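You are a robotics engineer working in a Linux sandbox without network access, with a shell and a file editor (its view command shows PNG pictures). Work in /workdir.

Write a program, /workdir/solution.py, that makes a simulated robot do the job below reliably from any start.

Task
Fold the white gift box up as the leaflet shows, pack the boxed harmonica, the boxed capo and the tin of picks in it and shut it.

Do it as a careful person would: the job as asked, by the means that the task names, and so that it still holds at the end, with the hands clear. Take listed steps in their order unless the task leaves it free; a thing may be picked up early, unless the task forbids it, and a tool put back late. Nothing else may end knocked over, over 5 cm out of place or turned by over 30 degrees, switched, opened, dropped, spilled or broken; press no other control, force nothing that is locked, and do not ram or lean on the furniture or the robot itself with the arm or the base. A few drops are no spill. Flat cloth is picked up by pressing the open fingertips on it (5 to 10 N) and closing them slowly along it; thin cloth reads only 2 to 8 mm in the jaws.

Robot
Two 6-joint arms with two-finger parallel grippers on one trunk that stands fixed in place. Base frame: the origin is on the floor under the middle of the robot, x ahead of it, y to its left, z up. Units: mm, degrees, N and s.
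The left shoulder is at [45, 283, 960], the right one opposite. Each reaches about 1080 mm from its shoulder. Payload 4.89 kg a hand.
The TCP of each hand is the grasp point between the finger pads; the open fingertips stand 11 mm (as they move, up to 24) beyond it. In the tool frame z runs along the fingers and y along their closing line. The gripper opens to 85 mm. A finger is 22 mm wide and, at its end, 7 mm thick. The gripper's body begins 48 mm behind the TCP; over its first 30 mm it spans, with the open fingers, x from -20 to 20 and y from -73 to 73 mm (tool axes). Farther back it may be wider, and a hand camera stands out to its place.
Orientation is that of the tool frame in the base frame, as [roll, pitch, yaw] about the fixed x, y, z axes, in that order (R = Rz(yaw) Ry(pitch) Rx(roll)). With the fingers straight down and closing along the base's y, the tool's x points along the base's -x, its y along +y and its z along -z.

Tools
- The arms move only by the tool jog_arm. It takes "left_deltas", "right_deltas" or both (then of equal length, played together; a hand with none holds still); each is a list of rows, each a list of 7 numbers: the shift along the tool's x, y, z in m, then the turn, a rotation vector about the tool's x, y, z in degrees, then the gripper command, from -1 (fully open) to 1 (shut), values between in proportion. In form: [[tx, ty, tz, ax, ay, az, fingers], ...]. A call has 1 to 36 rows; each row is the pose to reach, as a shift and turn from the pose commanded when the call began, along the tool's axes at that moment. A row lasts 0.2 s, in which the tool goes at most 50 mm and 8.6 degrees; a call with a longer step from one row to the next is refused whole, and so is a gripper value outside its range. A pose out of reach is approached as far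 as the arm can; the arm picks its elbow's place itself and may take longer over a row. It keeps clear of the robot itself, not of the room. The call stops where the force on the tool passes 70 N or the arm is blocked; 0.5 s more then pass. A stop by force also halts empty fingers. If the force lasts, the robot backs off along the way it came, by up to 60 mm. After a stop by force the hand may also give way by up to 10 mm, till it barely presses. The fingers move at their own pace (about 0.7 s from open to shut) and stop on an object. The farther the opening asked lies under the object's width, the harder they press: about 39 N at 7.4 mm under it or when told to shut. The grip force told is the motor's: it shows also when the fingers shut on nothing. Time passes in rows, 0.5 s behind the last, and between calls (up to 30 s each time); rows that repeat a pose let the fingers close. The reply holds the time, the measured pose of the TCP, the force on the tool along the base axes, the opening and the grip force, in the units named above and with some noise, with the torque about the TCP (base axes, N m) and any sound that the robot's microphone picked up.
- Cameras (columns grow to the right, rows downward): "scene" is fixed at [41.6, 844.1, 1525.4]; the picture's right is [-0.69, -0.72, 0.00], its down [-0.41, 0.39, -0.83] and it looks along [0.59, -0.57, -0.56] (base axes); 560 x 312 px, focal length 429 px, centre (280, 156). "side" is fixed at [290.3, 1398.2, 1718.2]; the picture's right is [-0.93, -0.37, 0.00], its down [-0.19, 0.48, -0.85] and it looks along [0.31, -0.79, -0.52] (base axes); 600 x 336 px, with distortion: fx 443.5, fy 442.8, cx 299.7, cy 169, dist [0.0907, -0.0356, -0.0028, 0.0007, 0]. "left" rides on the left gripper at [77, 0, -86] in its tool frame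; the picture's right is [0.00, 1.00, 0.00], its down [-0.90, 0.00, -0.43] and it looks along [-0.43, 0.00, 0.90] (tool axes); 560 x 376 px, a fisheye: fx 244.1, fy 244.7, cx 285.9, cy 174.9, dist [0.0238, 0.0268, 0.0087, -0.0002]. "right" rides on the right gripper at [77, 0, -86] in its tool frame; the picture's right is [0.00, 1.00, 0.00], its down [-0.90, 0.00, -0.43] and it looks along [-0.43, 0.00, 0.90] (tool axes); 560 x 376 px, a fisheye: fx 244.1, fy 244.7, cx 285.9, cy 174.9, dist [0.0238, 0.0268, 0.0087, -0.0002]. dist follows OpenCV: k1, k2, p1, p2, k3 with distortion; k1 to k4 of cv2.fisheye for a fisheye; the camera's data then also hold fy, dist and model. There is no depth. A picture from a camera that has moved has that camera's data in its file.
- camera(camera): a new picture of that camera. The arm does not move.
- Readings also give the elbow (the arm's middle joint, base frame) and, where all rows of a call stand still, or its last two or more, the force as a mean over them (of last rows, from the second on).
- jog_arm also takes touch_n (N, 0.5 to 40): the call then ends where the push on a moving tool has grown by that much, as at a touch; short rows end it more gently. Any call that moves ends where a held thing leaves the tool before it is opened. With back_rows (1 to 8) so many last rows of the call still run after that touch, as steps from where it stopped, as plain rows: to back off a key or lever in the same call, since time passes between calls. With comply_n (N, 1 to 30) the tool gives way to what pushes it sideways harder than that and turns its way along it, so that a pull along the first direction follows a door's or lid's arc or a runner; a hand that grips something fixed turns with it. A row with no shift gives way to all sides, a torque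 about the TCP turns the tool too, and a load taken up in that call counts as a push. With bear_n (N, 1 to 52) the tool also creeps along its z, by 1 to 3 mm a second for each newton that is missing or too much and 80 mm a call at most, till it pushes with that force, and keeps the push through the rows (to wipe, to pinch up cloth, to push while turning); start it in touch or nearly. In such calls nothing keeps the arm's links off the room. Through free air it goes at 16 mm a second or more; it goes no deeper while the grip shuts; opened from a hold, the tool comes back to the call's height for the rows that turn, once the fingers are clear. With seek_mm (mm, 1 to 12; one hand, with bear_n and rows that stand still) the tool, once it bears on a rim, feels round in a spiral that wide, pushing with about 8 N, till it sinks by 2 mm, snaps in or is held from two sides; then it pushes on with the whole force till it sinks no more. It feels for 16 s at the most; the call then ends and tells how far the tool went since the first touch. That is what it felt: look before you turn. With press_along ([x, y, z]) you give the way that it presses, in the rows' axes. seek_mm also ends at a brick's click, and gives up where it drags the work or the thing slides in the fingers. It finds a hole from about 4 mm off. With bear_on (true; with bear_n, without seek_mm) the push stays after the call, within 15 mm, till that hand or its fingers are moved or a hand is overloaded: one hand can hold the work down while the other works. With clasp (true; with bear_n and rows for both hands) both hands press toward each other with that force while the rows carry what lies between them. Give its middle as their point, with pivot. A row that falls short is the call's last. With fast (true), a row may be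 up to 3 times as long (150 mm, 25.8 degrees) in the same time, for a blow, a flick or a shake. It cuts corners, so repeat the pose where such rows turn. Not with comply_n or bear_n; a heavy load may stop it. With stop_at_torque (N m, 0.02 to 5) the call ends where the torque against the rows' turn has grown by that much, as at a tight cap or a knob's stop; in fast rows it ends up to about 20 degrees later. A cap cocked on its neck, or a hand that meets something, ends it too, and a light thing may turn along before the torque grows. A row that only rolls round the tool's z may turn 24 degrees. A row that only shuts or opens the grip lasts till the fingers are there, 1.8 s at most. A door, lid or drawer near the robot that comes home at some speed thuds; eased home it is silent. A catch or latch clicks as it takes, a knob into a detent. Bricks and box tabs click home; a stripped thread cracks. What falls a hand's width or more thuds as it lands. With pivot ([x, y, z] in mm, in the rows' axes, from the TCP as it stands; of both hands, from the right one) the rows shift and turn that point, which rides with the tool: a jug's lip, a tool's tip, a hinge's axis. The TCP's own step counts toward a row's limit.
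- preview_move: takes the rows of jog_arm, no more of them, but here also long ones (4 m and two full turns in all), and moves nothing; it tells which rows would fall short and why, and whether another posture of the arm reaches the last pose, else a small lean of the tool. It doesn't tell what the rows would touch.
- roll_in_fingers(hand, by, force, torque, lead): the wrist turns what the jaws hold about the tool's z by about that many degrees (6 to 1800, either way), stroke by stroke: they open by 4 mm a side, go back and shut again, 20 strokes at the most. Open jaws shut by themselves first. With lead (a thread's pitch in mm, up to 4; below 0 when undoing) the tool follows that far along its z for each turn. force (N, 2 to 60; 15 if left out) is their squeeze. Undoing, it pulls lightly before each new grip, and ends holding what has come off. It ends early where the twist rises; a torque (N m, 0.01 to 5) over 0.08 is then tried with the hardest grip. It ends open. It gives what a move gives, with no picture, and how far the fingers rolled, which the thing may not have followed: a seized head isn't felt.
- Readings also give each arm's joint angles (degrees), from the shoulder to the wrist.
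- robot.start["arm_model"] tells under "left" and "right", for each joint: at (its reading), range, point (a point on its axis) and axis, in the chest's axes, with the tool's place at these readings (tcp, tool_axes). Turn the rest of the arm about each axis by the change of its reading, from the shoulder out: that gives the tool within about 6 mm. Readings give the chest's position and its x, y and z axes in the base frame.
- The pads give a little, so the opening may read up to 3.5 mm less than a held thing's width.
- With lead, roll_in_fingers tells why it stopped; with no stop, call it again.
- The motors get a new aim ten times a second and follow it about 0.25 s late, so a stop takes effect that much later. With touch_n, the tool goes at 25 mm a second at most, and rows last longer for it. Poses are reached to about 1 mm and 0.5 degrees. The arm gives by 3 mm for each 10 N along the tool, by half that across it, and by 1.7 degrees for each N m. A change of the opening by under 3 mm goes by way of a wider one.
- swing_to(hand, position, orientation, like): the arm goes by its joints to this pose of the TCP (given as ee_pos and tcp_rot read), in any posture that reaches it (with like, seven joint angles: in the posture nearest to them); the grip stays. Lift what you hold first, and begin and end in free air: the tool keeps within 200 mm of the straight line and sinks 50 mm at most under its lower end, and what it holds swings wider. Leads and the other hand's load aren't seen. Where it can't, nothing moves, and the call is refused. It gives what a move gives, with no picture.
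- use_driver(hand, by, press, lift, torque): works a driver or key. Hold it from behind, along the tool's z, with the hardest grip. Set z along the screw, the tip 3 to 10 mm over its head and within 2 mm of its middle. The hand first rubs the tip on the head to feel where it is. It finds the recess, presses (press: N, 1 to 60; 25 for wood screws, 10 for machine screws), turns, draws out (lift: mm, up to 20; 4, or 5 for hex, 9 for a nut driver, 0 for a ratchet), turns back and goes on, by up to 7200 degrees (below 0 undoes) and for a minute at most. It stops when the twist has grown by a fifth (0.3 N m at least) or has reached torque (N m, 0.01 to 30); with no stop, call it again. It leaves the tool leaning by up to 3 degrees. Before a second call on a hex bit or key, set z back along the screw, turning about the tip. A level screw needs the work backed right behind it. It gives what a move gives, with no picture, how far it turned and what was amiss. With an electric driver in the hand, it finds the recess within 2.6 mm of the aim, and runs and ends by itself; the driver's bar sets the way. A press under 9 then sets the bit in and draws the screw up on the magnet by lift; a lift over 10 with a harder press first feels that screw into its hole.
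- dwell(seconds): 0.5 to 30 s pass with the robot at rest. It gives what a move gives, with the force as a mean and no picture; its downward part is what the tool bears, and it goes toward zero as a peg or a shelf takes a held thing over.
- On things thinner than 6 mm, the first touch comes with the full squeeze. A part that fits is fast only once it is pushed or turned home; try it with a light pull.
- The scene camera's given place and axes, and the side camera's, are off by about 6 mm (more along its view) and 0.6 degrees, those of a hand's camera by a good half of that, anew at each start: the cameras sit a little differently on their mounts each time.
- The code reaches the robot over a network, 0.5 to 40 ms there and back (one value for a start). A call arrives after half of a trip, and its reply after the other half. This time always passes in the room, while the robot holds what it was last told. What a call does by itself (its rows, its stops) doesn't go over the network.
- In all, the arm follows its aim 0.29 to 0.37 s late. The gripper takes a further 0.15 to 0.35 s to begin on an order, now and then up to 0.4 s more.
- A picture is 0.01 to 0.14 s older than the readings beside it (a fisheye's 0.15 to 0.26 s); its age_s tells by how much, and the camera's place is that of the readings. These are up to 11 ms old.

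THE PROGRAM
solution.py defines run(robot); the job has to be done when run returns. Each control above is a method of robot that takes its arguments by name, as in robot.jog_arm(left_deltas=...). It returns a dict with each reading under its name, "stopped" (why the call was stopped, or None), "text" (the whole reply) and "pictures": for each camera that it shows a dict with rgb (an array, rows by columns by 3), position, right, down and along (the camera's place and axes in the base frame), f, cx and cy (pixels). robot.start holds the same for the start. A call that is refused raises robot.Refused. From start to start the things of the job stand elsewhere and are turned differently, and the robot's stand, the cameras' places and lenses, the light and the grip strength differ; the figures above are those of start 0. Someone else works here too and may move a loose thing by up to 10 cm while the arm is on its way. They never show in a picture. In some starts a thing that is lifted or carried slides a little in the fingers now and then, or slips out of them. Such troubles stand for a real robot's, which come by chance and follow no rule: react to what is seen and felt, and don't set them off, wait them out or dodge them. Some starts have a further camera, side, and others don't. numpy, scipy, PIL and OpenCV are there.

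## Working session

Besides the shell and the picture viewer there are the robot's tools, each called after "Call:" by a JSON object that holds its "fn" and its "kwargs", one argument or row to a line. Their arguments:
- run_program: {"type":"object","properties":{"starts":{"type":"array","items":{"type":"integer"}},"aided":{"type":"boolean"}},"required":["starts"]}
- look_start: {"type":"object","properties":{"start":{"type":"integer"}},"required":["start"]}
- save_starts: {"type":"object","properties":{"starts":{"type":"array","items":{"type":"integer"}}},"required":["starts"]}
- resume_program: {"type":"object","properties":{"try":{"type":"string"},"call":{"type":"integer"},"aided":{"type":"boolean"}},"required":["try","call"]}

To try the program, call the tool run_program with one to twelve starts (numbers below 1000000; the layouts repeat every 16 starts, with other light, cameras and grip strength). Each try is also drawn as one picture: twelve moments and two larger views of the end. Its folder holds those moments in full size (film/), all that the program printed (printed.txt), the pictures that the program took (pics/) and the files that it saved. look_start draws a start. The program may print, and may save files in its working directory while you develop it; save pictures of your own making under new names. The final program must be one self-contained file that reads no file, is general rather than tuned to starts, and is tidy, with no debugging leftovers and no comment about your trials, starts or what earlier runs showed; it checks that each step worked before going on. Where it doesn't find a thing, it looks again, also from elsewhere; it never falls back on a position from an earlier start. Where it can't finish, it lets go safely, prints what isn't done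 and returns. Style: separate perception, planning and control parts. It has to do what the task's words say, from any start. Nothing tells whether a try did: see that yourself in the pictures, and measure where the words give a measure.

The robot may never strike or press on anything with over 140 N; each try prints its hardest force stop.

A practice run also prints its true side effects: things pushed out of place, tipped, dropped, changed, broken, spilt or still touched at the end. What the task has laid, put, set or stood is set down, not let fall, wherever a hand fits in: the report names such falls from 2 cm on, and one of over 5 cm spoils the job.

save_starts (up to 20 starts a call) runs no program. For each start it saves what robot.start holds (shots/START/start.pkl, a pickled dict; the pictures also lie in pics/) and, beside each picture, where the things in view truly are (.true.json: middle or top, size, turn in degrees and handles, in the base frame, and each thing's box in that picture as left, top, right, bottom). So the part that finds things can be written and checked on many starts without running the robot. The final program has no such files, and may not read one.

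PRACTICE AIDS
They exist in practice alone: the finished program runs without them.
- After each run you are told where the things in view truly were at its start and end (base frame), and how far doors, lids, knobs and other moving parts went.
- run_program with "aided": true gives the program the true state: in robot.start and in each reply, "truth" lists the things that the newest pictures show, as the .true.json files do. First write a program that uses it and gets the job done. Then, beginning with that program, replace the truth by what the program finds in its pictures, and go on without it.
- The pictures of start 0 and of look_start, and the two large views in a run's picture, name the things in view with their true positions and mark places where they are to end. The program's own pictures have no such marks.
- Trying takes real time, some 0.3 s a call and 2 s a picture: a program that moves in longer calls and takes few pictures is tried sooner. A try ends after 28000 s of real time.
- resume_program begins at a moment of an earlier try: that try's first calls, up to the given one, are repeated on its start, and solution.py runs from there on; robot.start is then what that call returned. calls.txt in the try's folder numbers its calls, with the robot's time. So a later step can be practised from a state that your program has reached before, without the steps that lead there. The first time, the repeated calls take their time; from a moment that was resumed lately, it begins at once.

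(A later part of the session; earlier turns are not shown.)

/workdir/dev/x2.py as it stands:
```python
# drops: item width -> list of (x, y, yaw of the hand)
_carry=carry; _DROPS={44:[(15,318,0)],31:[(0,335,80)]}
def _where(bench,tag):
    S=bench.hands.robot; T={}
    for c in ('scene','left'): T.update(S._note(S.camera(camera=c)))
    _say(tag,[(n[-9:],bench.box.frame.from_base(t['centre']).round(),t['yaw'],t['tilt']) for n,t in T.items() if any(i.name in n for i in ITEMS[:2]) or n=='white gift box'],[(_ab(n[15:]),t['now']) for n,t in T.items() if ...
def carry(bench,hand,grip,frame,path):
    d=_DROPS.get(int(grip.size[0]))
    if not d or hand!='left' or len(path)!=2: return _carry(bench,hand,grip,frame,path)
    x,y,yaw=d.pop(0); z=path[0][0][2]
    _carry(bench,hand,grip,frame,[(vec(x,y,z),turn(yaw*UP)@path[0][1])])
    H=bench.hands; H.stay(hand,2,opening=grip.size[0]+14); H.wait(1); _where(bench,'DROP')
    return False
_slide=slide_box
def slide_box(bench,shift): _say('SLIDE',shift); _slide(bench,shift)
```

Call:
{"fn": "resume_program", "kwargs": {
  "try": "080_start63",
  "call": 228,
  "aided": true
}}

```text
start 63: the program ran to its end; ended at 893 s after 159 calls; force stops 0; side effects: none; picture: runs/086_start63/film.png
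truly, at the start (base frame, mm): white gift box middle [744.0, -63.0, 741.0], turned -24.0 degrees; boxed harmonica middle [667.0, 449.0, 750.0], turned 3.0 degrees; white gift box inside top [745.0, -61.0, 743.0], turned -24.0 degrees; boxed capo middle [636.0, -407.0, 749.0], turned 30.0 degrees; tin of picks middle [624.0, 325.0, 748.0], turned -91.0 degrees; white gift box inner wall middle [674.0, -220.0, 741.0], turned to -0.0 degrees (shut 90.0, open 0.0); white gift box wall top middle [686.0, -194.0, 741.0], turned to -0.0 degrees (shut 90.0, open 0.0); white gift box front wall middle [698.0, -166.0, 741.0], turned to -0.0 degrees (shut 90.0, open 0.0); white gift box left front ear middle [600.0, -121.0, 741.0], turned to -0.0 degrees (shut 90.0, open 0.0); white gift box right front ear middle [797.0, -210.0, 741.0], turned to -0.0 degrees (shut 90.0, open 0.0); white gift box left side middle [646.0, -19.0, 741.0], turned to -0.0 degrees (shut 90.0, open 0.0); white gift box left lid wing middle [747.0, 182.0, 741.0], turned to 0.0 degrees (shut 90.0, open 0.0); white gift box right side middle [843.0, -107.0, 741.0], turned to -0.0 degrees (shut 90.0, open 0.0); white gift box left back ear middle [692.0, 84.0, 741.0], turned to 0.0 degrees (shut 90.0, open 0.0); white gift box lid middle [835.0, 139.0, 741.0], turned to 0.0 degrees (shut 90.0, open 0.0)
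truly, at the end (base frame, mm): white gift box middle [683.0, -109.0, 741.0], turned 0.0 degrees; boxed harmonica middle [656.0, -109.0, 753.0], turned -1.0 degrees; tin of picks middle [704.0, -65.0, 751.0], turned 179.0 degrees; white gift box wall top middle [682.0, -192.0, 795.0], turned to 78.2 degrees (shut 90.0, open 0.0); white gift box front wall middle [682.0, -195.0, 768.0], turned to 89.6 degrees (shut 90.0, open 0.0); white gift box inner wall middle [682.0, -188.0, 770.0], turned to 100.9 degrees (shut 90.0, open 0.0); white gift box lid flap middle [683.0, -184.0, 768.0], turned to 85.9 degrees (shut 90.0, open 0.0); white gift box lid middle [683.0, -102.0, 792.0], turned to 94.0 degrees (shut 90.0, open 0.0); white gift box right lid wing middle [758.0, -105.0, 771.0], turned to 94.6 degrees (shut 90.0, open 0.0); white gift box left lid wing middle [608.0, -104.0, 771.0], turned to 94.5 degrees (shut 90.0, open 0.0); white gift box right side middle [765.0, -109.0, 768.0], turned to 89.6 degrees (shut 90.0, open 0.0); white gift box left side middle [601.0, -108.0, 768.0], turned to 89.6 degrees (shut 90.0, open 0.0); white gift box back wall middle [683.0, -21.0, 768.0], turned to 87.7 degrees (shut 90.0, open 0.0); white gift box right back ear middle [736.0, -25.0, 768.0], turned to 89.5 degrees (shut 90.0, open 0.0); white gift box left back ear middle [631.0, -25.0, 768.0], turned to 89.5 degrees (shut 90.0, open 0.0)
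truly, parts that move: white gift box inner wall turns from 90 (shut) to 0 (open) degrees: -0 at the start, -0 to 100.9 on the way, 100.9 at the end; white gift box wall top turns from 90 (shut) to 0 (open) degrees: -0 at the start, -0 to 78.7 on the way, 78.2 at the end; white gift box front wall turns from 90 (shut) to 0 (open) degrees: -0 at the start, -0 to 90.5 on the way, 89.6 at the end; white gift box left front ear turns from 90 (shut) to 0 (open) degrees: -0 at the start, -0 to 89.6 on the way, 89.6 at the end; white gift box right front ear turns from 90 (shut) to 0 (open) degrees: -0 at the start, -0 to 89.6 on the way, 89.6 at the end; white gift box left side turns from 90 (shut) to 0 (open) degrees: -0 at the start, -0 to 89.8 on the way, 89.6 at the end; white gift box left lid wing turns from 90 (shut) to 0 (open) degrees: 0 at the start, 0 to 94.7 on the way, 94.5 at the end; white gift box right side turns from 90 (shut) to 0 (open) degrees: -0 at the start, -0 to 89.6 on the way, 89.6 at the end
OK 8:786s 9:889s
```

```bash
cd /workdir && dev/l 086 | grep -E "DROP|SLIDE|LOOK|ITEM" | cut -c1-200 | head -40; dev/l 079_start63 | grep ITEM | tail -5; sed -i 's/_DROPS={.*/_DROPS={44:[(15,292,0),(10,250,0)],31:[(-20,215,0)]}/' dev/x2.py && X=x2.py dev/b 080_start63 8 9
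```

```text
LOOK #231 (678.5 -103.7 -0.7) err(0.5 -0.7 0.3) 474/0.74 bw=24/24 f=71/68 fbe=87/87 ffe=90/? fs=89/89 fw=97/90 iw=100/100 nbe=85/84 nfe=90/? ns=89/89 nw=99/95 wt=79/79
ITEM #234 tin of picks (623.7 326.3 -0) (44, 44, 17) fit 1.6 true [([624, 325, 748], -91, 0)]
ITEM #236 tin of picks (624.0 323.5 -0) (44, 44, 17) fit 0.9 true [([624, 325, 748], -91, 0)]
DROP [(' gift box', array([-1., 1., 1.]), -1, 0), ('harmonica', array([-19., 553., 10.]), 3, 0), (' of picks', array([ 16., 317., 8.]), -80, 0)] [('f', 68), ('l', 0.8), ('bw', 23.8)]
ITEM #250 tin of picks (700.0 211.0 -84) (44, 44, 17) fit 1.2 true [([699, 213, 748], -80, 0)]
LOOK #253 (678.7 -104.4 -0.7) err(0.7 -1.4 0.3) 482/0.73 bw=24/24 f=71/68 fbe=87/87 ffe=90/90 fs=89/89 fw=97/95 iw=100/100 nbe=85/84 nfe=90/? ns=89/89 nw=99/95 wt=79/79
SLIDE -70
LOOK #260 (679.2 -171.8 -0.5) err(0.2 -0.8 0.5) 453/0.76 bw=25/24 f=71/68 fbe=87/86 ffe=90/? fs=89/89 fw=98/95 iw=100/100 nbe=84/84 nfe=90/? ns=89/89 nw=99/? wt=79/79
ITEM #262 tin of picks (698.8 213.3 -80) (44, 44, 17) fit 0.6 true [([699, 213, 748], -80, 0)]
ITEM #264 tin of picks (698.6 213.9 10) (44, 44, 17) fit 0.5 true [([699, 213, 748], -80, 0)]
LOOK #270 (679.9 -172.2 -0.8) err(0.9 -1.2 0.2) 407/0.68 bw=25/? f=70/68 fbe=87/86 ffe=90/90 fs=89/89 fw=98/95 iw=100/100 nbe=85/84 nfe=90/? ns=89/89 nw=99/95 wt=79/79
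LOOK #278 (679.3 -171.5 -0.5) err(0.3 -0.5 0.5) 449/0.74 bw=25/? f=70/68 fbe=86/86 ffe=90/? fs=89/89 fw=98/95 iw=100/100 nbe=85/84 nfe=90/? ns=89/89 nw=99/95 wt=79/79
SLIDE 70
LOOK #285 (681.3 -103.8 -0.4) err(1.3 0.2 -0.4) 540/0.72 bw=25/? f=69/68 fbe=86/86 ffe=90/? fs=89/89 fw=99/90 iw=100/100 nbe=85/84 nfe=90/? ns=89/90 nw=98/95 wt=79/79
ITEM #286 tin of picks (702.2 -59.8 -89) (44, 44, 17) fit 0.9 true [([701, -60, 751], 179, 0)]
ITEM #289 harmonica (667.1 448.0 3) (31, 105, 21) fit 0.3 true [([667, 449, 750], 3, 0)]
ITEM #291 harmonica (667.6 447.6 4) (31, 105, 21) fit 0.5 true [([667, 449, 750], 3, 0)]
DROP [(' gift box', array([-1., -0., 1.]), 0, 0), ('harmonica', array([ 1., 336., 10.]), 83, 0), (' of picks', array([19., 44., 11.]), 179, 0)] [('f', 68), ('l', 1.1), ('bw', 24.5)]
ITEM #305 harmonica (685.0 229.9 83) (31, 105, 21) fit 0.8 true [([684, 232, 750], 83, 0)]
LOOK #308 (680.7 -104.6 -0.5) err(0.7 -0.6 -0.5) 442/0.72 bw=25/24 f=69/68 fbe=86/86 ffe=90/90 fs=89/89 fw=99/90 iw=100/100 nbe=84/84 nfe=90/90 ns=89/90 nw=99/95 wt=79/79
SLIDE -50
LOOK #315 (681.2 -157.1 -0.2) err(0.2 -0.1 -0.2) 467/0.76 bw=25/24 f=70/68 fbe=87/86 ffe=90/? fs=89/89 fw=99/95 iw=100/100 nbe=84/84 nfe=90/? ns=89/90 nw=99/? wt=79/79
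ITEM #317 harmonica (684.0 232.0 83) (31, 105, 21) fit 0.4 true [([684, 232, 750], 83, 0)]
ITEM #319 harmonica (684.8 232.1 83) (31, 105, 21) fit 0.3 true [([684, 232, 750], 83, 0)]
LOOK #325 (681.2 -157.4 -0.1) err(0.2 -0.4 -0.1) 462/0.69 bw=25/? f=69/68 fbe=87/86 ffe=90/90 fs=89/89 fw=98/95 iw=100/100 nbe=85/84 nfe=90/90 ns=89/90 nw=99/95 wt=79/79
LOOK #333 (681.2 -157.2 -0.1) err(0.2 -0.2 -0.1) 474/0.75 bw=26/? f=69/68 fbe=87/86 ffe=90/? fs=89/89 fw=99/95 iw=100/100 nbe=84/84 nfe=90/? ns=89/90 nw=99/95 wt=79/78
SLIDE 50
LOOK #340 (682.6 -106.0 -0) err(0.6 0.0 -0) 527/0.73 bw=26/? f=69/68 fbe=87/86 ffe=90/? fs=89/89 fw=99/95 iw=100/100 nbe=84/84 nfe=90/? ns=89/90 nw=99/95 wt=79/78
ITEM #341 harmonica (655.7 -106.7 -0) (31, 105, 21) fit 0.6 true [([656, -106, 753], 0, 0)]
ITEM #343 capo (637.1 -407.8 30) (36, 75, 18) fit 0.4 true [([636, -407, 749], 30, 0)]
ITEM #345 capo (637.1 -407.7 30) (36, 75, 18) fit 0.4 true [([636, -407, 749], 30, 0)]
LOOK #355 (682.4 -105.9 -0.1) err(0.4 0.1 -0.1) 557/0.73 bw=26/25 f=69/68 fbe=87/86 ffe=90/? fs=89/89 fw=99/95 iw=100/100 nbe=84/84 nfe=90/? ns=89/90 nw=99/95 wt=79/78
ITEM #356 capo (708.8 -135.0 1) (36, 75, 18) fit 0.6 true [([709, -135, 752], 0, 0)]
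LOOK #359 (682.5 -105.9 -0.1) err(0.5 0.1 -0.1) 459/0.74 bw=26/? f=69/68 fbe=87/86 ffe=90/? fs=89/89 fw=99/90 iw=100/100 nbe=84/84 nfe=90/? ns=89/90 nw=99/95 wt=79/78
LOOK #389 (683.2 -108.6 -0.2) err(0.2 0.4 -0.2) 368/0.76 bw=90/88 f=88/86 fbe=85/90 ffe=90/? fs=89/90 fw=99/95 iw=100/101 l=91/94 nbe=83/? nfe=90/? ns=89/90 nw=99/94 wt=79/78
resume /workdir/runs/080_start63 step 8 call 228cat: '/workdir/runs/079_start63*/log.txt': No such file or directory
```

Call:
{"fn": "resume_program", "kwargs": {
  "try": "080_start63",
  "call": 228,
  "aided": true
}}

```text
start 63: the program ran to its end; ended at 874 s after 144 calls; force stops 0; side effects: none; picture: runs/087_start63/film.png
truly, at the start (base frame, mm): white gift box middle [744.0, -63.0, 741.0], turned -24.0 degrees; boxed harmonica middle [667.0, 449.0, 750.0], turned 3.0 degrees; white gift box inside top [745.0, -61.0, 743.0], turned -24.0 degrees; boxed capo middle [636.0, -407.0, 749.0], turned 30.0 degrees; tin of picks middle [624.0, 325.0, 748.0], turned -91.0 degrees; white gift box inner wall middle [674.0, -220.0, 741.0], turned to -0.0 degrees (shut 90.0, open 0.0); white gift box wall top middle [686.0, -194.0, 741.0], turned to -0.0 degrees (shut 90.0, open 0.0); white gift box front wall middle [698.0, -166.0, 741.0], turned to -0.0 degrees (shut 90.0, open 0.0); white gift box left front ear middle [600.0, -121.0, 741.0], turned to -0.0 degrees (shut 90.0, open 0.0); white gift box right front ear middle [797.0, -210.0, 741.0], turned to -0.0 degrees (shut 90.0, open 0.0); white gift box left side middle [646.0, -19.0, 741.0], turned to -0.0 degrees (shut 90.0, open 0.0); white gift box left lid wing middle [747.0, 182.0, 741.0], turned to 0.0 degrees (shut 90.0, open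 0.0); white gift box right side middle [843.0, -107.0, 741.0], turned to -0.0 degrees (shut 90.0, open 0.0); white gift box left back ear middle [692.0, 84.0, 741.0], turned to 0.0 degrees (shut 90.0, open 0.0); white gift box lid middle [835.0, 139.0, 741.0], turned to 0.0 degrees (shut 90.0, open 0.0)
truly, at the end (base frame, mm): white gift box middle [678.0, -112.0, 741.0], turned -1.0 degrees; boxed harmonica middle [651.0, -113.0, 753.0], turned -2.0 degrees; tin of picks middle [698.0, -68.0, 751.0], turned 178.0 degrees; white gift box wall top middle [676.0, -196.0, 795.0], turned to 78.3 degrees (shut 90.0, open 0.0); white gift box front wall middle [676.0, -199.0, 768.0], turned to 89.6 degrees (shut 90.0, open 0.0); white gift box inner wall middle [676.0, -192.0, 770.0], turned to 100.8 degrees (shut 90.0, open 0.0); white gift box lid flap middle [676.0, -187.0, 767.0], turned to 85.7 degrees (shut 90.0, open 0.0); white gift box lid middle [678.0, -105.0, 792.0], turned to 94.2 degrees (shut 90.0, open 0.0); white gift box right lid wing middle [754.0, -110.0, 771.0], turned to 94.6 degrees (shut 90.0, open 0.0); white gift box left lid wing middle [603.0, -106.0, 771.0], turned to 94.4 degrees (shut 90.0, open 0.0); white gift box right side middle [760.0, -114.0, 768.0], turned to 89.6 degrees (shut 90.0, open 0.0); white gift box left side middle [596.0, -110.0, 768.0], turned to 89.6 degrees (shut 90.0, open 0.0); white gift box back wall middle [680.0, -25.0, 768.0], turned to 87.8 degrees (shut 90.0, open 0.0); white gift box right back ear middle [732.0, -30.0, 768.0], turned to 89.7 degrees (shut 90.0, open 0.0); white gift box left back ear middle [628.0, -28.0, 768.0], turned to 89.7 degrees (shut 90.0, open 0.0)
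truly, parts that move: white gift box inner wall turns from 90 (shut) to 0 (open) degrees: -0 at the start, -0 to 100.8 on the way, 100.8 at the end; white gift box wall top turns from 90 (shut) to 0 (open) degrees: -0 at the start, -0 to 78.7 on the way, 78.3 at the end; white gift box front wall turns from 90 (shut) to 0 (open) degrees: -0 at the start, -0 to 90.5 on the way, 89.6 at the end; white gift box left front ear turns from 90 (shut) to 0 (open) degrees: -0 at the start, -0 to 89.6 on the way, 89.6 at the end; white gift box right front ear turns from 90 (shut) to 0 (open) degrees: -0 at the start, -0 to 89.6 on the way, 89.6 at the end; white gift box left side turns from 90 (shut) to 0 (open) degrees: -0 at the start, -0 to 89.6 on the way, 89.6 at the end; white gift box left lid wing turns from 90 (shut) to 0 (open) degrees: 0 at the start, 0 to 94.7 on the way, 94.4 at the end; white gift box right side turns from 90 (shut) to 0 (open) degrees: -0 at the start, -0 to 89.6 on the way, 89.6 at the end
OK 8:766s 9:870s
```

```bash
cd /workdir && dev/l 087 | grep -E "DROP|SLIDE|ITEM" | cut -c1-220 | head -40; ls runs/079_start63 | head
```

```text
ITEM #234 tin of picks (624.0 326.4 90) (44, 44, 17) fit 1.6 true [([624, 325, 748], -91, 0)]
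ITEM #236 tin of picks (624.5 326.1 89) (44, 44, 17) fit 0.5 true [([624, 325, 748], -91, 0)]
DROP [(' gift box', array([-0., -4., 1.]), -1, 0), ('harmonica', array([-19., 553., 10.]), 3, 0), (' of picks', array([ 15., 364., 8.]), -179, 180)] [('f', 68), ('l', 1.8), ('bw', 27.5)]
ITEM #250 tin of picks (698.7 258.3 -1) (44, 44, 17) fit 0.7 true [([698, 260, 748], -179, 180)]
ITEM #252 tin of picks (697.6 258.9 -88) (44, 44, 17) fit 0.5 true [([698, 260, 748], -179, 180)]
ITEM #254 tin of picks (698.2 260.1 -89) (44, 44, 17) fit 0.5 true [([698, 260, 748], -179, 180)]
DROP [(' gift box', array([-1., 10., 41.]), -1, 27), ('harmonica', array([-21., 557., 10.]), 3, 0), (' of picks', array([ 11., 239., 11.]), -91, 0)] [('f', 67.7), ('l', -0), ('bw', 27)]
ITEM #270 tin of picks (695.9 122.5 -6) (44, 44, 17) fit 1.4 true [([693, 130, 751], -91, 0)]
ITEM #275 tin of picks (693.6 129.3 89) (44, 44, 17) fit 0.5 true [([693, 130, 751], -91, 0)]
ITEM #277 tin of picks (695.3 130.8 89) (44, 44, 17) fit 0.6 true [([693, 130, 751], -91, 0)]
ITEM #291 tin of picks (697.6 -65.0 -0) (44, 44, 17) fit 1.0 true [([697, -65, 751], 178, 0)]
ITEM #294 harmonica (666.8 448.0 3) (31, 105, 21) fit 0.3 true [([667, 449, 750], 3, 0)]
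ITEM #296 harmonica (667.5 447.7 3) (31, 105, 21) fit 0.5 true [([667, 449, 750], 3, 0)]
DROP [(' gift box', array([-0., -0., 1.]), -1, 0), ('harmonica', array([-21., 541., 10.]), 3, 0), (' of picks', array([18., 44., 11.]), 178, 0)] [('f', 66.5), ('l', 0.7)]
ITEM #310 harmonica (666.2 432.0 3) (31, 105, 21) fit 0.4 true [([666, 432, 750], 3, 0)]
ITEM #312 harmonica (666.4 431.7 3) (31, 105, 21) fit 0.4 true [([666, 432, 750], 3, 0)]
ITEM #314 harmonica (666.8 431.2 3) (31, 105, 21) fit 0.4 true [([666, 432, 750], 3, 0)]
ITEM #328 harmonica (652.6 -109.9 -1) (31, 105, 21) fit 0.6 true [([653, -109, 753], -1, 0)]
ITEM #330 capo (636.9 -407.7 30) (36, 75, 18) fit 0.4 true [([636, -407, 749], 30, 0)]
ITEM #332 capo (637.1 -407.4 30) (36, 75, 18) fit 0.4 true [([636, -407, 749], 30, 0)]
ITEM #343 capo (704.0 -135.4 -0) (36, 75, 18) fit 0.5 true [([704, -136, 752], -1, 0)]
calls.txt
film
film.png
pics
printed.txt
solution.py
```

```bash
cd /workdir && dev/b final && python3 dev/unused.py && cp solution.py dev/final_v5.py && rm -rf dev/parts_v5 && cp -r dev/parts dev/parts_v5 && wc -l solution.py
```

```text
unused ['run']
undefined ['trouble']
longest 138 lines 1795
[]
1795 solution.py
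```

Call:
{"fn": "run_program", "kwargs": {
  "starts": [63,66,75,76,77,78,79,80,81,82,83,84]
}}

```text
start 63: the program ran to its end; ended at 681 s after 273 calls; force stops 0; side effects: none; picture: runs/088_start63/film.png
truly, at the start (base frame, mm): white gift box middle [744.0, -63.0, 741.0], turned -24.0 degrees; boxed harmonica middle [667.0, 449.0, 750.0], turned 3.0 degrees; white gift box inside top [745.0, -61.0, 743.0], turned -24.0 degrees; boxed capo middle [636.0, -407.0, 749.0], turned 30.0 degrees; tin of picks middle [624.0, 325.0, 748.0], turned -91.0 degrees; white gift box inner wall middle [674.0, -220.0, 741.0], turned to -0.0 degrees (shut 90.0, open 0.0); white gift box wall top middle [686.0, -194.0, 741.0], turned to -0.0 degrees (shut 90.0, open 0.0); white gift box front wall middle [698.0, -166.0, 741.0], turned to -0.0 degrees (shut 90.0, open 0.0); white gift box left front ear middle [600.0, -121.0, 741.0], turned to -0.0 degrees (shut 90.0, open 0.0); white gift box right front ear middle [797.0, -210.0, 741.0], turned to -0.0 degrees (shut 90.0, open 0.0); white gift box left side middle [646.0, -19.0, 741.0], turned to -0.0 degrees (shut 90.0, open 0.0); white gift box left lid wing middle [747.0, 182.0, 741.0], turned to 0.0 degrees (shut 90.0, open 0.0); white gift box right side middle [843.0, -107.0, 741.0], turned to -0.0 degrees (shut 90.0, open 0.0); white gift box left back ear middle [692.0, 84.0, 741.0], turned to 0.0 degrees (shut 90.0, open 0.0); white gift box lid middle [835.0, 139.0, 741.0], turned to 0.0 degrees (shut 90.0, open 0.0)
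truly, at the end (base frame, mm): white gift box middle [676.0, -103.0, 741.0], turned 0.0 degrees; boxed harmonica middle [648.0, -102.0, 753.0], turned -1.0 degrees; white gift box inside top [676.0, -101.0, 743.0], turned 0.0 degrees; boxed capo middle [700.0, -134.0, 752.0], turned 0.0 degrees; tin of picks middle [694.0, -59.0, 751.0], turned -180.0 degrees; white gift box wall top middle [676.0, -186.0, 795.0], turned to 78.4 degrees (shut 90.0, open 0.0); white gift box front wall middle [676.0, -190.0, 768.0], turned to 89.6 degrees (shut 90.0, open 0.0); white gift box inner wall middle [676.0, -183.0, 770.0], turned to 100.7 degrees (shut 90.0, open 0.0); white gift box lid flap middle [676.0, -178.0, 766.0], turned to 86.3 degrees (shut 90.0, open 0.0); white gift box left front ear middle [623.0, -186.0, 768.0], turned to 89.6 degrees (shut 90.0, open 0.0); white gift box right front ear middle [728.0, -186.0, 768.0], turned to 89.6 degrees (shut 90.0, open 0.0); white gift box lid middle [676.0, -97.0, 791.0], turned to 93.7 degrees (shut 90.0, open 0.0); white gift box left lid wing middle [600.0, -99.0, 770.0], turned to 93.7 degrees (shut 90.0, open 0.0); white gift box right lid wing middle [751.0, -99.0, 770.0], turned to 94.1 degrees (shut 90.0, open 0.0); white gift box left side middle [594.0, -103.0, 768.0], turned to 89.6 degrees (shut 90.0, open 0.0); white gift box right side middle [757.0, -103.0, 768.0], turned to 89.6 degrees (shut 90.0, open 0.0)
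truly, parts that move: white gift box inner wall turns from 90 (shut) to 0 (open) degrees: -0 at the start, -0 to 124.4 on the way, 100.7 at the end; white gift box wall top turns from 90 (shut) to 0 (open) degrees: -0 at the start, -0 to 80.4 on the way, 78.4 at the end; white gift box front wall turns from 90 (shut) to 0 (open) degrees: -0 at the start, -0.1 to 90.5 on the way, 89.6 at the end; white gift box left front ear turns from 90 (shut) to 0 (open) degrees: -0 at the start, -43.2 to 156.5 on the way, 89.6 at the end; white gift box right front ear turns from 90 (shut) to 0 (open) degrees: -0 at the start, -27.9 to 158.7 on the way, 89.6 at the end; white gift box left side turns from 90 (shut) to 0 (open) degrees: -0 at the start, -0 to 150.3 on the way, 89.6 at the end; white gift box left lid wing turns from 90 (shut) to 0 (open) degrees: 0 at the start, 0 to 164.7 on the way, 93.7 at the end; white gift box right side turns from 90 (shut) to 0 (open) degrees: -0 at the start, -0 to 146.7 on the way, 89.6 at the end
The box is folded, packed and shut.

start 66: the program ran to its end; ended at 711 s after 294 calls; force stops 0; side effects: none; picture: runs/088_start66/film.png
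truly, at the start (base frame, mm): white gift box middle [757.0, -132.0, 741.0], turned 5.0 degrees; boxed harmonica middle [740.0, 423.0, 750.0], turned -166.0 degrees; white gift box inside top [756.0, -130.0, 743.0], turned 5.0 degrees; boxed capo middle [777.0, -374.0, 749.0], turned 135.0 degrees; tin of picks middle [921.0, 388.0, 748.0], turned 145.0 degrees; white gift box left lid wing middle [639.0, 83.0, 741.0], turned to 0.0 degrees (shut 90.0, open 0.0); white gift box lid flap middle [727.0, 192.0, 741.0], turned to -0.0 degrees (shut 90.0, open 0.0); white gift box lid middle [736.0, 89.0, 741.0], turned to 0.0 degrees (shut 90.0, open 0.0); white gift box left front ear middle [659.0, -254.0, 741.0], turned to -0.0 degrees (shut 90.0, open 0.0); white gift box left side middle [649.0, -142.0, 741.0], turned to 0.0 degrees (shut 90.0, open 0.0); white gift box left back ear middle [639.0, -30.0, 741.0], turned to 0.0 degrees (shut 90.0, open 0.0); white gift box right lid wing middle [833.0, 101.0, 741.0], turned to 0.0 degrees (shut 90.0, open 0.0); white gift box back wall middle [746.0, -19.0, 741.0], turned to -0.0 degrees (shut 90.0, open 0.0); white gift box front wall middle [767.0, -245.0, 741.0], turned to -0.0 degrees (shut 90.0, open 0.0); white gift box wall top middle [770.0, -274.0, 741.0], turned to -0.0 degrees (shut 90.0, open 0.0); white gift box inner wall middle [773.0, -304.0, 741.0], turned to -0.0 degrees (shut 90.0, open 0.0)
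truly, at the end (base frame, mm): white gift box middle [729.0, -79.0, 741.0], turned 0.0 degrees; boxed harmonica middle [703.0, -79.0, 753.0], turned 180.0 degrees; white gift box inside top [729.0, -78.0, 743.0], turned 0.0 degrees; boxed capo middle [756.0, -104.0, 752.0], turned 180.0 degrees; tin of picks middle [748.0, -38.0, 751.0], turned 90.0 degrees; white gift box wall top middle [728.0, -163.0, 795.0], turned to 78.5 degrees (shut 90.0, open 0.0); white gift box front wall middle [728.0, -166.0, 768.0], turned to 89.6 degrees (shut 90.0, open 0.0); white gift box inner wall middle [728.0, -159.0, 770.0], turned to 100.6 degrees (shut 90.0, open 0.0); white gift box lid flap middle [728.0, -155.0, 768.0], turned to 87.4 degrees (shut 90.0, open 0.0); white gift box left front ear middle [676.0, -163.0, 768.0], turned to 89.6 degrees (shut 90.0, open 0.0); white gift box right front ear middle [781.0, -163.0, 768.0], turned to 89.6 degrees (shut 90.0, open 0.0); white gift box lid middle [729.0, -73.0, 792.0], turned to 92.7 degrees (shut 90.0, open 0.0); white gift box left lid wing middle [653.0, -76.0, 772.0], turned to 93.2 degrees (shut 90.0, open 0.0); white gift box left side middle [647.0, -79.0, 768.0], turned to 89.4 degrees (shut 90.0, open 0.0); white gift box right lid wing middle [804.0, -76.0, 772.0], turned to 94.0 degrees (shut 90.0, open 0.0); white gift box right side middle [810.0, -79.0, 768.0], turned to 89.4 degrees (shut 90.0, open 0.0)
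truly, parts that move: white gift box left lid wing turns from 90 (shut) to 0 (open) degrees: 0 at the start, 0 to 164.1 on the way, 93.2 at the end; white gift box lid flap turns from 90 (shut) to 0 (open) degrees: -0 at the start, -0 to 129.3 on the way, 87.4 at the end; white gift box lid turns from 90 (shut) to 0 (open) degrees: 0 at the start, -0.5 to 92.7 on the way, 92.7 at the end; white gift box left front ear turns from 90 (shut) to 0 (open) degrees: -0 at the start, -27.7 to 157.8 on the way, 89.6 at the end; white gift box left side turns from 90 (shut) to 0 (open) degrees: 0 at the start, 0 to 146.1 on the way, 89.4 at the end; white gift box left back ear turns from 90 (shut) to 0 (open) degrees: 0 at the start, -27.6 to 153.3 on the way, 89.5 at the end; white gift box right lid wing turns from 90 (shut) to 0 (open) degrees: 0 at the start, 0 to 165.6 on the way, 94 at the end; white gift box back wall turns from 90 (shut) to 0 (open) degrees: -0 at the start, -0 to 90.5 on the way, 88.8 at the end
The box is folded, packed and shut.

start 75: the program ran to its end; ended at 715 s after 285 calls; force stops 0; side effects: none; picture: runs/088_start75/film.png
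truly, at the start (base frame, mm): white gift box middle [780.0, -125.0, 741.0], turned 13.0 degrees; boxed harmonica middle [863.0, 390.0, 750.0], turned -107.0 degrees; white gift box inside top [780.0, -124.0, 743.0], turned 13.0 degrees; boxed capo middle [783.0, -374.0, 749.0], turned -16.0 degrees; tin of picks middle [667.0, 381.0, 748.0], turned 171.0 degrees; white gift box left front ear middle [701.0, -260.0, 741.0], turned to -0.0 degrees (shut 90.0, open 0.0); white gift box left side middle [675.0, -151.0, 741.0], turned to -0.0 degrees (shut 90.0, open 0.0); white gift box front wall middle [806.0, -235.0, 741.0], turned to -0.0 degrees (shut 90.0, open 0.0); white gift box wall top middle [813.0, -265.0, 741.0], turned to -0.0 degrees (shut 90.0, open 0.0); white gift box inner wall middle [820.0, -293.0, 741.0], turned to -0.0 degrees (shut 90.0, open 0.0); white gift box left back ear middle [649.0, -41.0, 741.0], turned to 0.0 degrees (shut 90.0, open 0.0); white gift box lid flap middle [704.0, 190.0, 741.0], turned to -0.0 degrees (shut 90.0, open 0.0); white gift box right front ear middle [911.0, -210.0, 741.0], turned to -0.0 degrees (shut 90.0, open 0.0); white gift box back wall middle [753.0, -15.0, 741.0], turned to -0.0 degrees (shut 90.0, open 0.0); white gift box right side middle [885.0, -100.0, 741.0], turned to -0.0 degrees (shut 90.0, open 0.0); white gift box lid middle [728.0, 90.0, 741.0], turned to 0.0 degrees (shut 90.0, open 0.0)
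truly, at the end (base frame, mm): white gift box middle [723.0, -82.0, 741.0], turned -1.0 degrees; boxed harmonica middle [696.0, -82.0, 753.0], turned 179.0 degrees; white gift box inside top [723.0, -80.0, 743.0], turned -1.0 degrees; boxed capo middle [749.0, -112.0, 752.0], turned -1.0 degrees; tin of picks middle [743.0, -38.0, 751.0], turned 89.0 degrees; white gift box wall top middle [722.0, -166.0, 795.0], turned to 78.8 degrees (shut 90.0, open 0.0); white gift box front wall middle [722.0, -169.0, 768.0], turned to 89.6 degrees (shut 90.0, open 0.0); white gift box inner wall middle [722.0, -162.0, 770.0], turned to 100.2 degrees (shut 90.0, open 0.0); white gift box lid flap middle [722.0, -157.0, 770.0], turned to 86.5 degrees (shut 90.0, open 0.0); white gift box left front ear middle [670.0, -165.0, 768.0], turned to 89.6 degrees (shut 90.0, open 0.0); white gift box right front ear middle [774.0, -166.0, 768.0], turned to 89.6 degrees (shut 90.0, open 0.0); white gift box lid middle [723.0, -75.0, 793.0], turned to 93.3 degrees (shut 90.0, open 0.0); white gift box left lid wing middle [648.0, -77.0, 772.0], turned to 94.7 degrees (shut 90.0, open 0.0); white gift box right lid wing middle [798.0, -79.0, 772.0], turned to 95.3 degrees (shut 90.0, open 0.0); white gift box left side middle [642.0, -81.0, 768.0], turned to 89.6 degrees (shut 90.0, open 0.0); white gift box right side middle [805.0, -83.0, 768.0], turned to 89.6 degrees (shut 90.0, open 0.0)
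truly, parts that move: white gift box left front ear turns from 90 (shut) to 0 (open) degrees: -0 at the start, -29 to 154.8 on the way, 89.6 at the end; white gift box left side turns from 90 (shut) to 0 (open) degrees: -0 at the start, -0 to 147 on the way, 89.6 at the end; white gift box front wall turns from 90 (shut) to 0 (open) degrees: -0 at the start, -0.1 to 90.5 on the way, 89.6 at the end; white gift box wall top turns from 90 (shut) to 0 (open) degrees: -0 at the start, -0 to 80.8 on the way, 78.8 at the end; white gift box inner wall turns from 90 (shut) to 0 (open) degrees: -0 at the start, -0 to 124.6 on the way, 100.2 at the end; white gift box left back ear turns from 90 (shut) to 0 (open) degrees: 0 at the start, -28.9 to 156.9 on the way, 89.5 at the end; white gift box lid flap turns from 90 (shut) to 0 (open) degrees: -0 at the start, -0 to 129.4 on the way, 86.5 at the end; white gift box right front ear turns from 90 (shut) to 0 (open) degrees: -0 at the start, -38.5 to 158.7 on the way, 89.6 at the end
The box is folded, packed and shut.

start 76: the program ran to its end; ended at 731 s after 299 calls; force stops 0; side effects: none; picture: runs/088_start76/film.png
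truly, at the start (base frame, mm): white gift box middle [770.0, -162.0, 741.0], turned 8.0 degrees; boxed harmonica middle [624.0, 323.0, 750.0], turned -177.0 degrees; white gift box inside top [770.0, -160.0, 743.0], turned 8.0 degrees; boxed capo middle [677.0, -499.0, 749.0], turned -8.0 degrees; tin of picks middle [790.0, 259.0, 748.0], turned -103.0 degrees; white gift box left front ear middle [678.0, -288.0, 741.0], turned to -0.0 degrees (shut 90.0, open 0.0); white gift box inner wall middle [793.0, -332.0, 741.0], turned to -0.0 degrees (shut 90.0, open 0.0); white gift box wall top middle [789.0, -303.0, 741.0], turned to -0.0 degrees (shut 90.0, open 0.0); white gift box front wall middle [785.0, -274.0, 741.0], turned to -0.0 degrees (shut 90.0, open 0.0); white gift box left side middle [663.0, -176.0, 741.0], turned to -0.0 degrees (shut 90.0, open 0.0); white gift box left lid wing middle [642.0, 48.0, 741.0], turned to 0.0 degrees (shut 90.0, open 0.0); white gift box right front ear middle [892.0, -258.0, 741.0], turned to -0.0 degrees (shut 90.0, open 0.0); white gift box lid flap middle [725.0, 160.0, 741.0], turned to -0.0 degrees (shut 90.0, open 0.0); white gift box lid middle [739.0, 58.0, 741.0], turned to 0.0 degrees (shut 90.0, open 0.0); white gift box right side middle [877.0, -147.0, 741.0], turned to -0.0 degrees (shut 90.0, open 0.0); white gift box left back ear middle [647.0, -65.0, 741.0], turned to 0.0 degrees (shut 90.0, open 0.0)
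truly, at the end (base frame, mm): white gift box middle [671.0, -79.0, 741.0], turned -1.0 degrees; boxed harmonica middle [645.0, -75.0, 753.0], turned 178.0 degrees; white gift box inside top [671.0, -77.0, 743.0], turned -1.0 degrees; boxed capo middle [698.0, -107.0, 752.0], turned -1.0 degrees; tin of picks middle [691.0, -36.0, 751.0], turned -91.0 degrees; white gift box wall top middle [670.0, -163.0, 795.0], turned to 79.1 degrees (shut 90.0, open 0.0); white gift box front wall middle [670.0, -166.0, 768.0], turned to 89.6 degrees (shut 90.0, open 0.0); white gift box inner wall middle [670.0, -159.0, 770.0], turned to 100.0 degrees (shut 90.0, open 0.0); white gift box lid flap middle [670.0, -154.0, 767.0], turned to 86.2 degrees (shut 90.0, open 0.0); white gift box left front ear middle [618.0, -162.0, 768.0], turned to 89.6 degrees (shut 90.0, open 0.0); white gift box right front ear middle [723.0, -163.0, 768.0], turned to 89.6 degrees (shut 90.0, open 0.0); white gift box lid middle [671.0, -72.0, 792.0], turned to 93.7 degrees (shut 90.0, open 0.0); white gift box right lid wing middle [747.0, -76.0, 771.0], turned to 95.2 degrees (shut 90.0, open 0.0); white gift box left lid wing middle [596.0, -74.0, 771.0], turned to 93.4 degrees (shut 90.0, open 0.0); white gift box left side middle [590.0, -78.0, 768.0], turned to 89.6 degrees (shut 90.0, open 0.0); white gift box right side middle [753.0, -80.0, 768.0], turned to 89.6 degrees (shut 90.0, open 0.0)
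truly, parts that move: white gift box left front ear turns from 90 (shut) to 0 (open) degrees: -0 at the start, -42.5 to 160.3 on the way, 89.6 at the end; white gift box inner wall turns from 90 (shut) to 0 (open) degrees: -0 at the start, -0 to 123 on the way, 100 at the end; white gift box wall top turns from 90 (shut) to 0 (open) degrees: -0 at the start, -0 to 81.1 on the way, 79.1 at the end; white gift box front wall turns from 90 (shut) to 0 (open) degrees: -0 at the start, -0.1 to 90.5 on the way, 89.6 at the end; white gift box left side turns from 90 (shut) to 0 (open) degrees: -0 at the start, -0 to 150.2 on the way, 89.6 at the end; white gift box left lid wing turns from 90 (shut) to 0 (open) degrees: 0 at the start, 0 to 164.4 on the way, 93.4 at the end; white gift box right front ear turns from 90 (shut) to 0 (open) degrees: -0 at the start, -27.9 to 157 on the way, 89.6 at the end; white gift box lid flap turns from 90 (shut) to 0 (open) degrees: -0 at the start, -0 to 130.6 on the way, 86.2 at the end
The box is folded, packed and shut.

start 77: the program ran to its end; ended at 698 s after 273 calls; force stops 0; side effects: none; picture: runs/088_start77/film.png
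truly, at the start (base frame, mm): white gift box middle [717.0, -162.0, 741.0], turned -29.0 degrees; boxed harmonica middle [722.0, 424.0, 750.0], turned -171.0 degrees; white gift box inside top [717.0, -161.0, 743.0], turned -29.0 degrees; boxed capo middle [640.0, -417.0, 749.0], turned 122.0 degrees; tin of picks middle [854.0, 262.0, 748.0], turned -85.0 degrees; white gift box left front ear middle [568.0, -209.0, 741.0], turned to -0.0 degrees (shut 90.0, open 0.0); white gift box wall top middle [648.0, -288.0, 741.0], turned to -0.0 degrees (shut 90.0, open 0.0); white gift box inner wall middle [634.0, -314.0, 741.0], turned to -0.0 degrees (shut 90.0, open 0.0); white gift box front wall middle [662.0, -262.0, 741.0], turned to -0.0 degrees (shut 90.0, open 0.0); white gift box left side middle [622.0, -110.0, 741.0], turned to -0.0 degrees (shut 90.0, open 0.0); white gift box right front ear middle [757.0, -313.0, 741.0], turned to -0.0 degrees (shut 90.0, open 0.0); white gift box left back ear middle [676.0, -12.0, 741.0], turned to 0.0 degrees (shut 90.0, open 0.0); white gift box right side middle [811.0, -214.0, 741.0], turned to -0.0 degrees (shut 90.0, open 0.0); white gift box left lid wing middle [739.0, 82.0, 741.0], turned to 0.0 degrees (shut 90.0, open 0.0); white gift box back wall middle [771.0, -63.0, 741.0], turned to -0.0 degrees (shut 90.0, open 0.0); white gift box lid flap middle [872.0, 123.0, 741.0], turned to -0.0 degrees (shut 90.0, open 0.0)
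truly, at the end (base frame, mm): white gift box middle [672.0, -124.0, 741.0], turned 0.0 degrees; boxed harmonica middle [645.0, -125.0, 753.0], turned 177.0 degrees; white gift box inside top [672.0, -122.0, 743.0], turned 0.0 degrees; boxed capo middle [697.0, -151.0, 752.0], turned 180.0 degrees; white gift box wall top middle [672.0, -207.0, 795.0], turned to 78.2 degrees (shut 90.0, open 0.0); white gift box inner wall middle [672.0, -203.0, 770.0], turned to 100.9 degrees (shut 90.0, open 0.0); white gift box front wall middle [672.0, -210.0, 768.0], turned to 89.6 degrees (shut 90.0, open 0.0); white gift box lid flap middle [672.0, -199.0, 767.0], turned to 85.7 degrees (shut 90.0, open 0.0); white gift box left front ear middle [619.0, -207.0, 768.0], turned to 89.6 degrees (shut 90.0, open 0.0); white gift box right front ear middle [724.0, -207.0, 768.0], turned to 89.6 degrees (shut 90.0, open 0.0); white gift box lid middle [672.0, -116.0, 792.0], turned to 94.1 degrees (shut 90.0, open 0.0); white gift box left lid wing middle [596.0, -119.0, 771.0], turned to 93.5 degrees (shut 90.0, open 0.0); white gift box right lid wing middle [748.0, -120.0, 771.0], turned to 92.3 degrees (shut 90.0, open 0.0); white gift box left side middle [590.0, -123.0, 768.0], turned to 89.6 degrees (shut 90.0, open 0.0); white gift box right side middle [754.0, -124.0, 768.0], turned to 89.6 degrees (shut 90.0, open 0.0); white gift box back wall middle [672.0, -36.0, 768.0], turned to 87.7 degrees (shut 90.0, open 0.0)
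truly, parts that move: white gift box left front ear turns from 90 (shut) to 0 (open) degrees: -0 at the start, -46.7 to 159 on the way, 89.6 at the end; white gift box wall top turns from 90 (shut) to 0 (open) degrees: -0 at the start, -0 to 80.9 on the way, 78.2 at the end; white gift box inner wall turns from 90 (shut) to 0 (open) degrees: -0 at the start, -0 to 127.1 on the way, 100.9 at the end; white gift box front wall turns from 90 (shut) to 0 (open) degrees: -0 at the start, -0.1 to 90.5 on the way, 89.6 at the end; white gift box left side turns from 90 (shut) to 0 (open) degrees: -0 at the start, -0 to 151.2 on the way, 89.6 at the end; white gift box right front ear turns from 90 (shut) to 0 (open) degrees: -0 at the start, -28 to 155.8 on the way, 89.6 at the end; white gift box left back ear turns from 90 (shut) to 0 (open) degrees: 0 at the start, -46.7 to 153 on the way, 89.5 at the end; white gift box right side turns from 90 (shut) to 0 (open) degrees: -0 at the start, -0 to 146.8 on the way, 89.6 at the end
The box is folded, packed and shut.

start 78: the program ran to its end; ended at 703 s after 281 calls; force stops 0; side effects: none; picture: runs/088_start78/film.png
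truly, at the start (base frame, mm): white gift box middle [800.0, -102.0, 741.0], turned 16.0 degrees; boxed harmonica middle [987.0, 381.0, 750.0], turned 101.0 degrees; white gift box inside top [799.0, -100.0, 743.0], turned 16.0 degrees; boxed capo middle [697.0, -381.0, 749.0], turned -71.0 degrees; tin of picks middle [855.0, 390.0, 748.0], turned 78.0 degrees; white gift box left side middle [696.0, -132.0, 741.0], turned to -0.0 degrees (shut 90.0, open 0.0); white gift box left front ear middle [727.0, -240.0, 741.0], turned to -0.0 degrees (shut 90.0, open 0.0); white gift box left back ear middle [665.0, -23.0, 741.0], turned to 0.0 degrees (shut 90.0, open 0.0); white gift box front wall middle [831.0, -211.0, 741.0], turned to -0.0 degrees (shut 90.0, open 0.0); white gift box wall top middle [839.0, -240.0, 741.0], turned to -0.0 degrees (shut 90.0, open 0.0); white gift box inner wall middle [847.0, -268.0, 741.0], turned to -0.0 degrees (shut 90.0, open 0.0); white gift box back wall middle [769.0, 7.0, 741.0], turned to -0.0 degrees (shut 90.0, open 0.0); white gift box left lid wing middle [645.0, 88.0, 741.0], turned to 0.0 degrees (shut 90.0, open 0.0); white gift box right side middle [904.0, -73.0, 741.0], turned to -0.0 degrees (shut 90.0, open 0.0); white gift box right front ear middle [934.0, -181.0, 741.0], turned to -0.0 degrees (shut 90.0, open 0.0); white gift box lid middle [739.0, 111.0, 741.0], turned to 0.0 degrees (shut 90.0, open 0.0)
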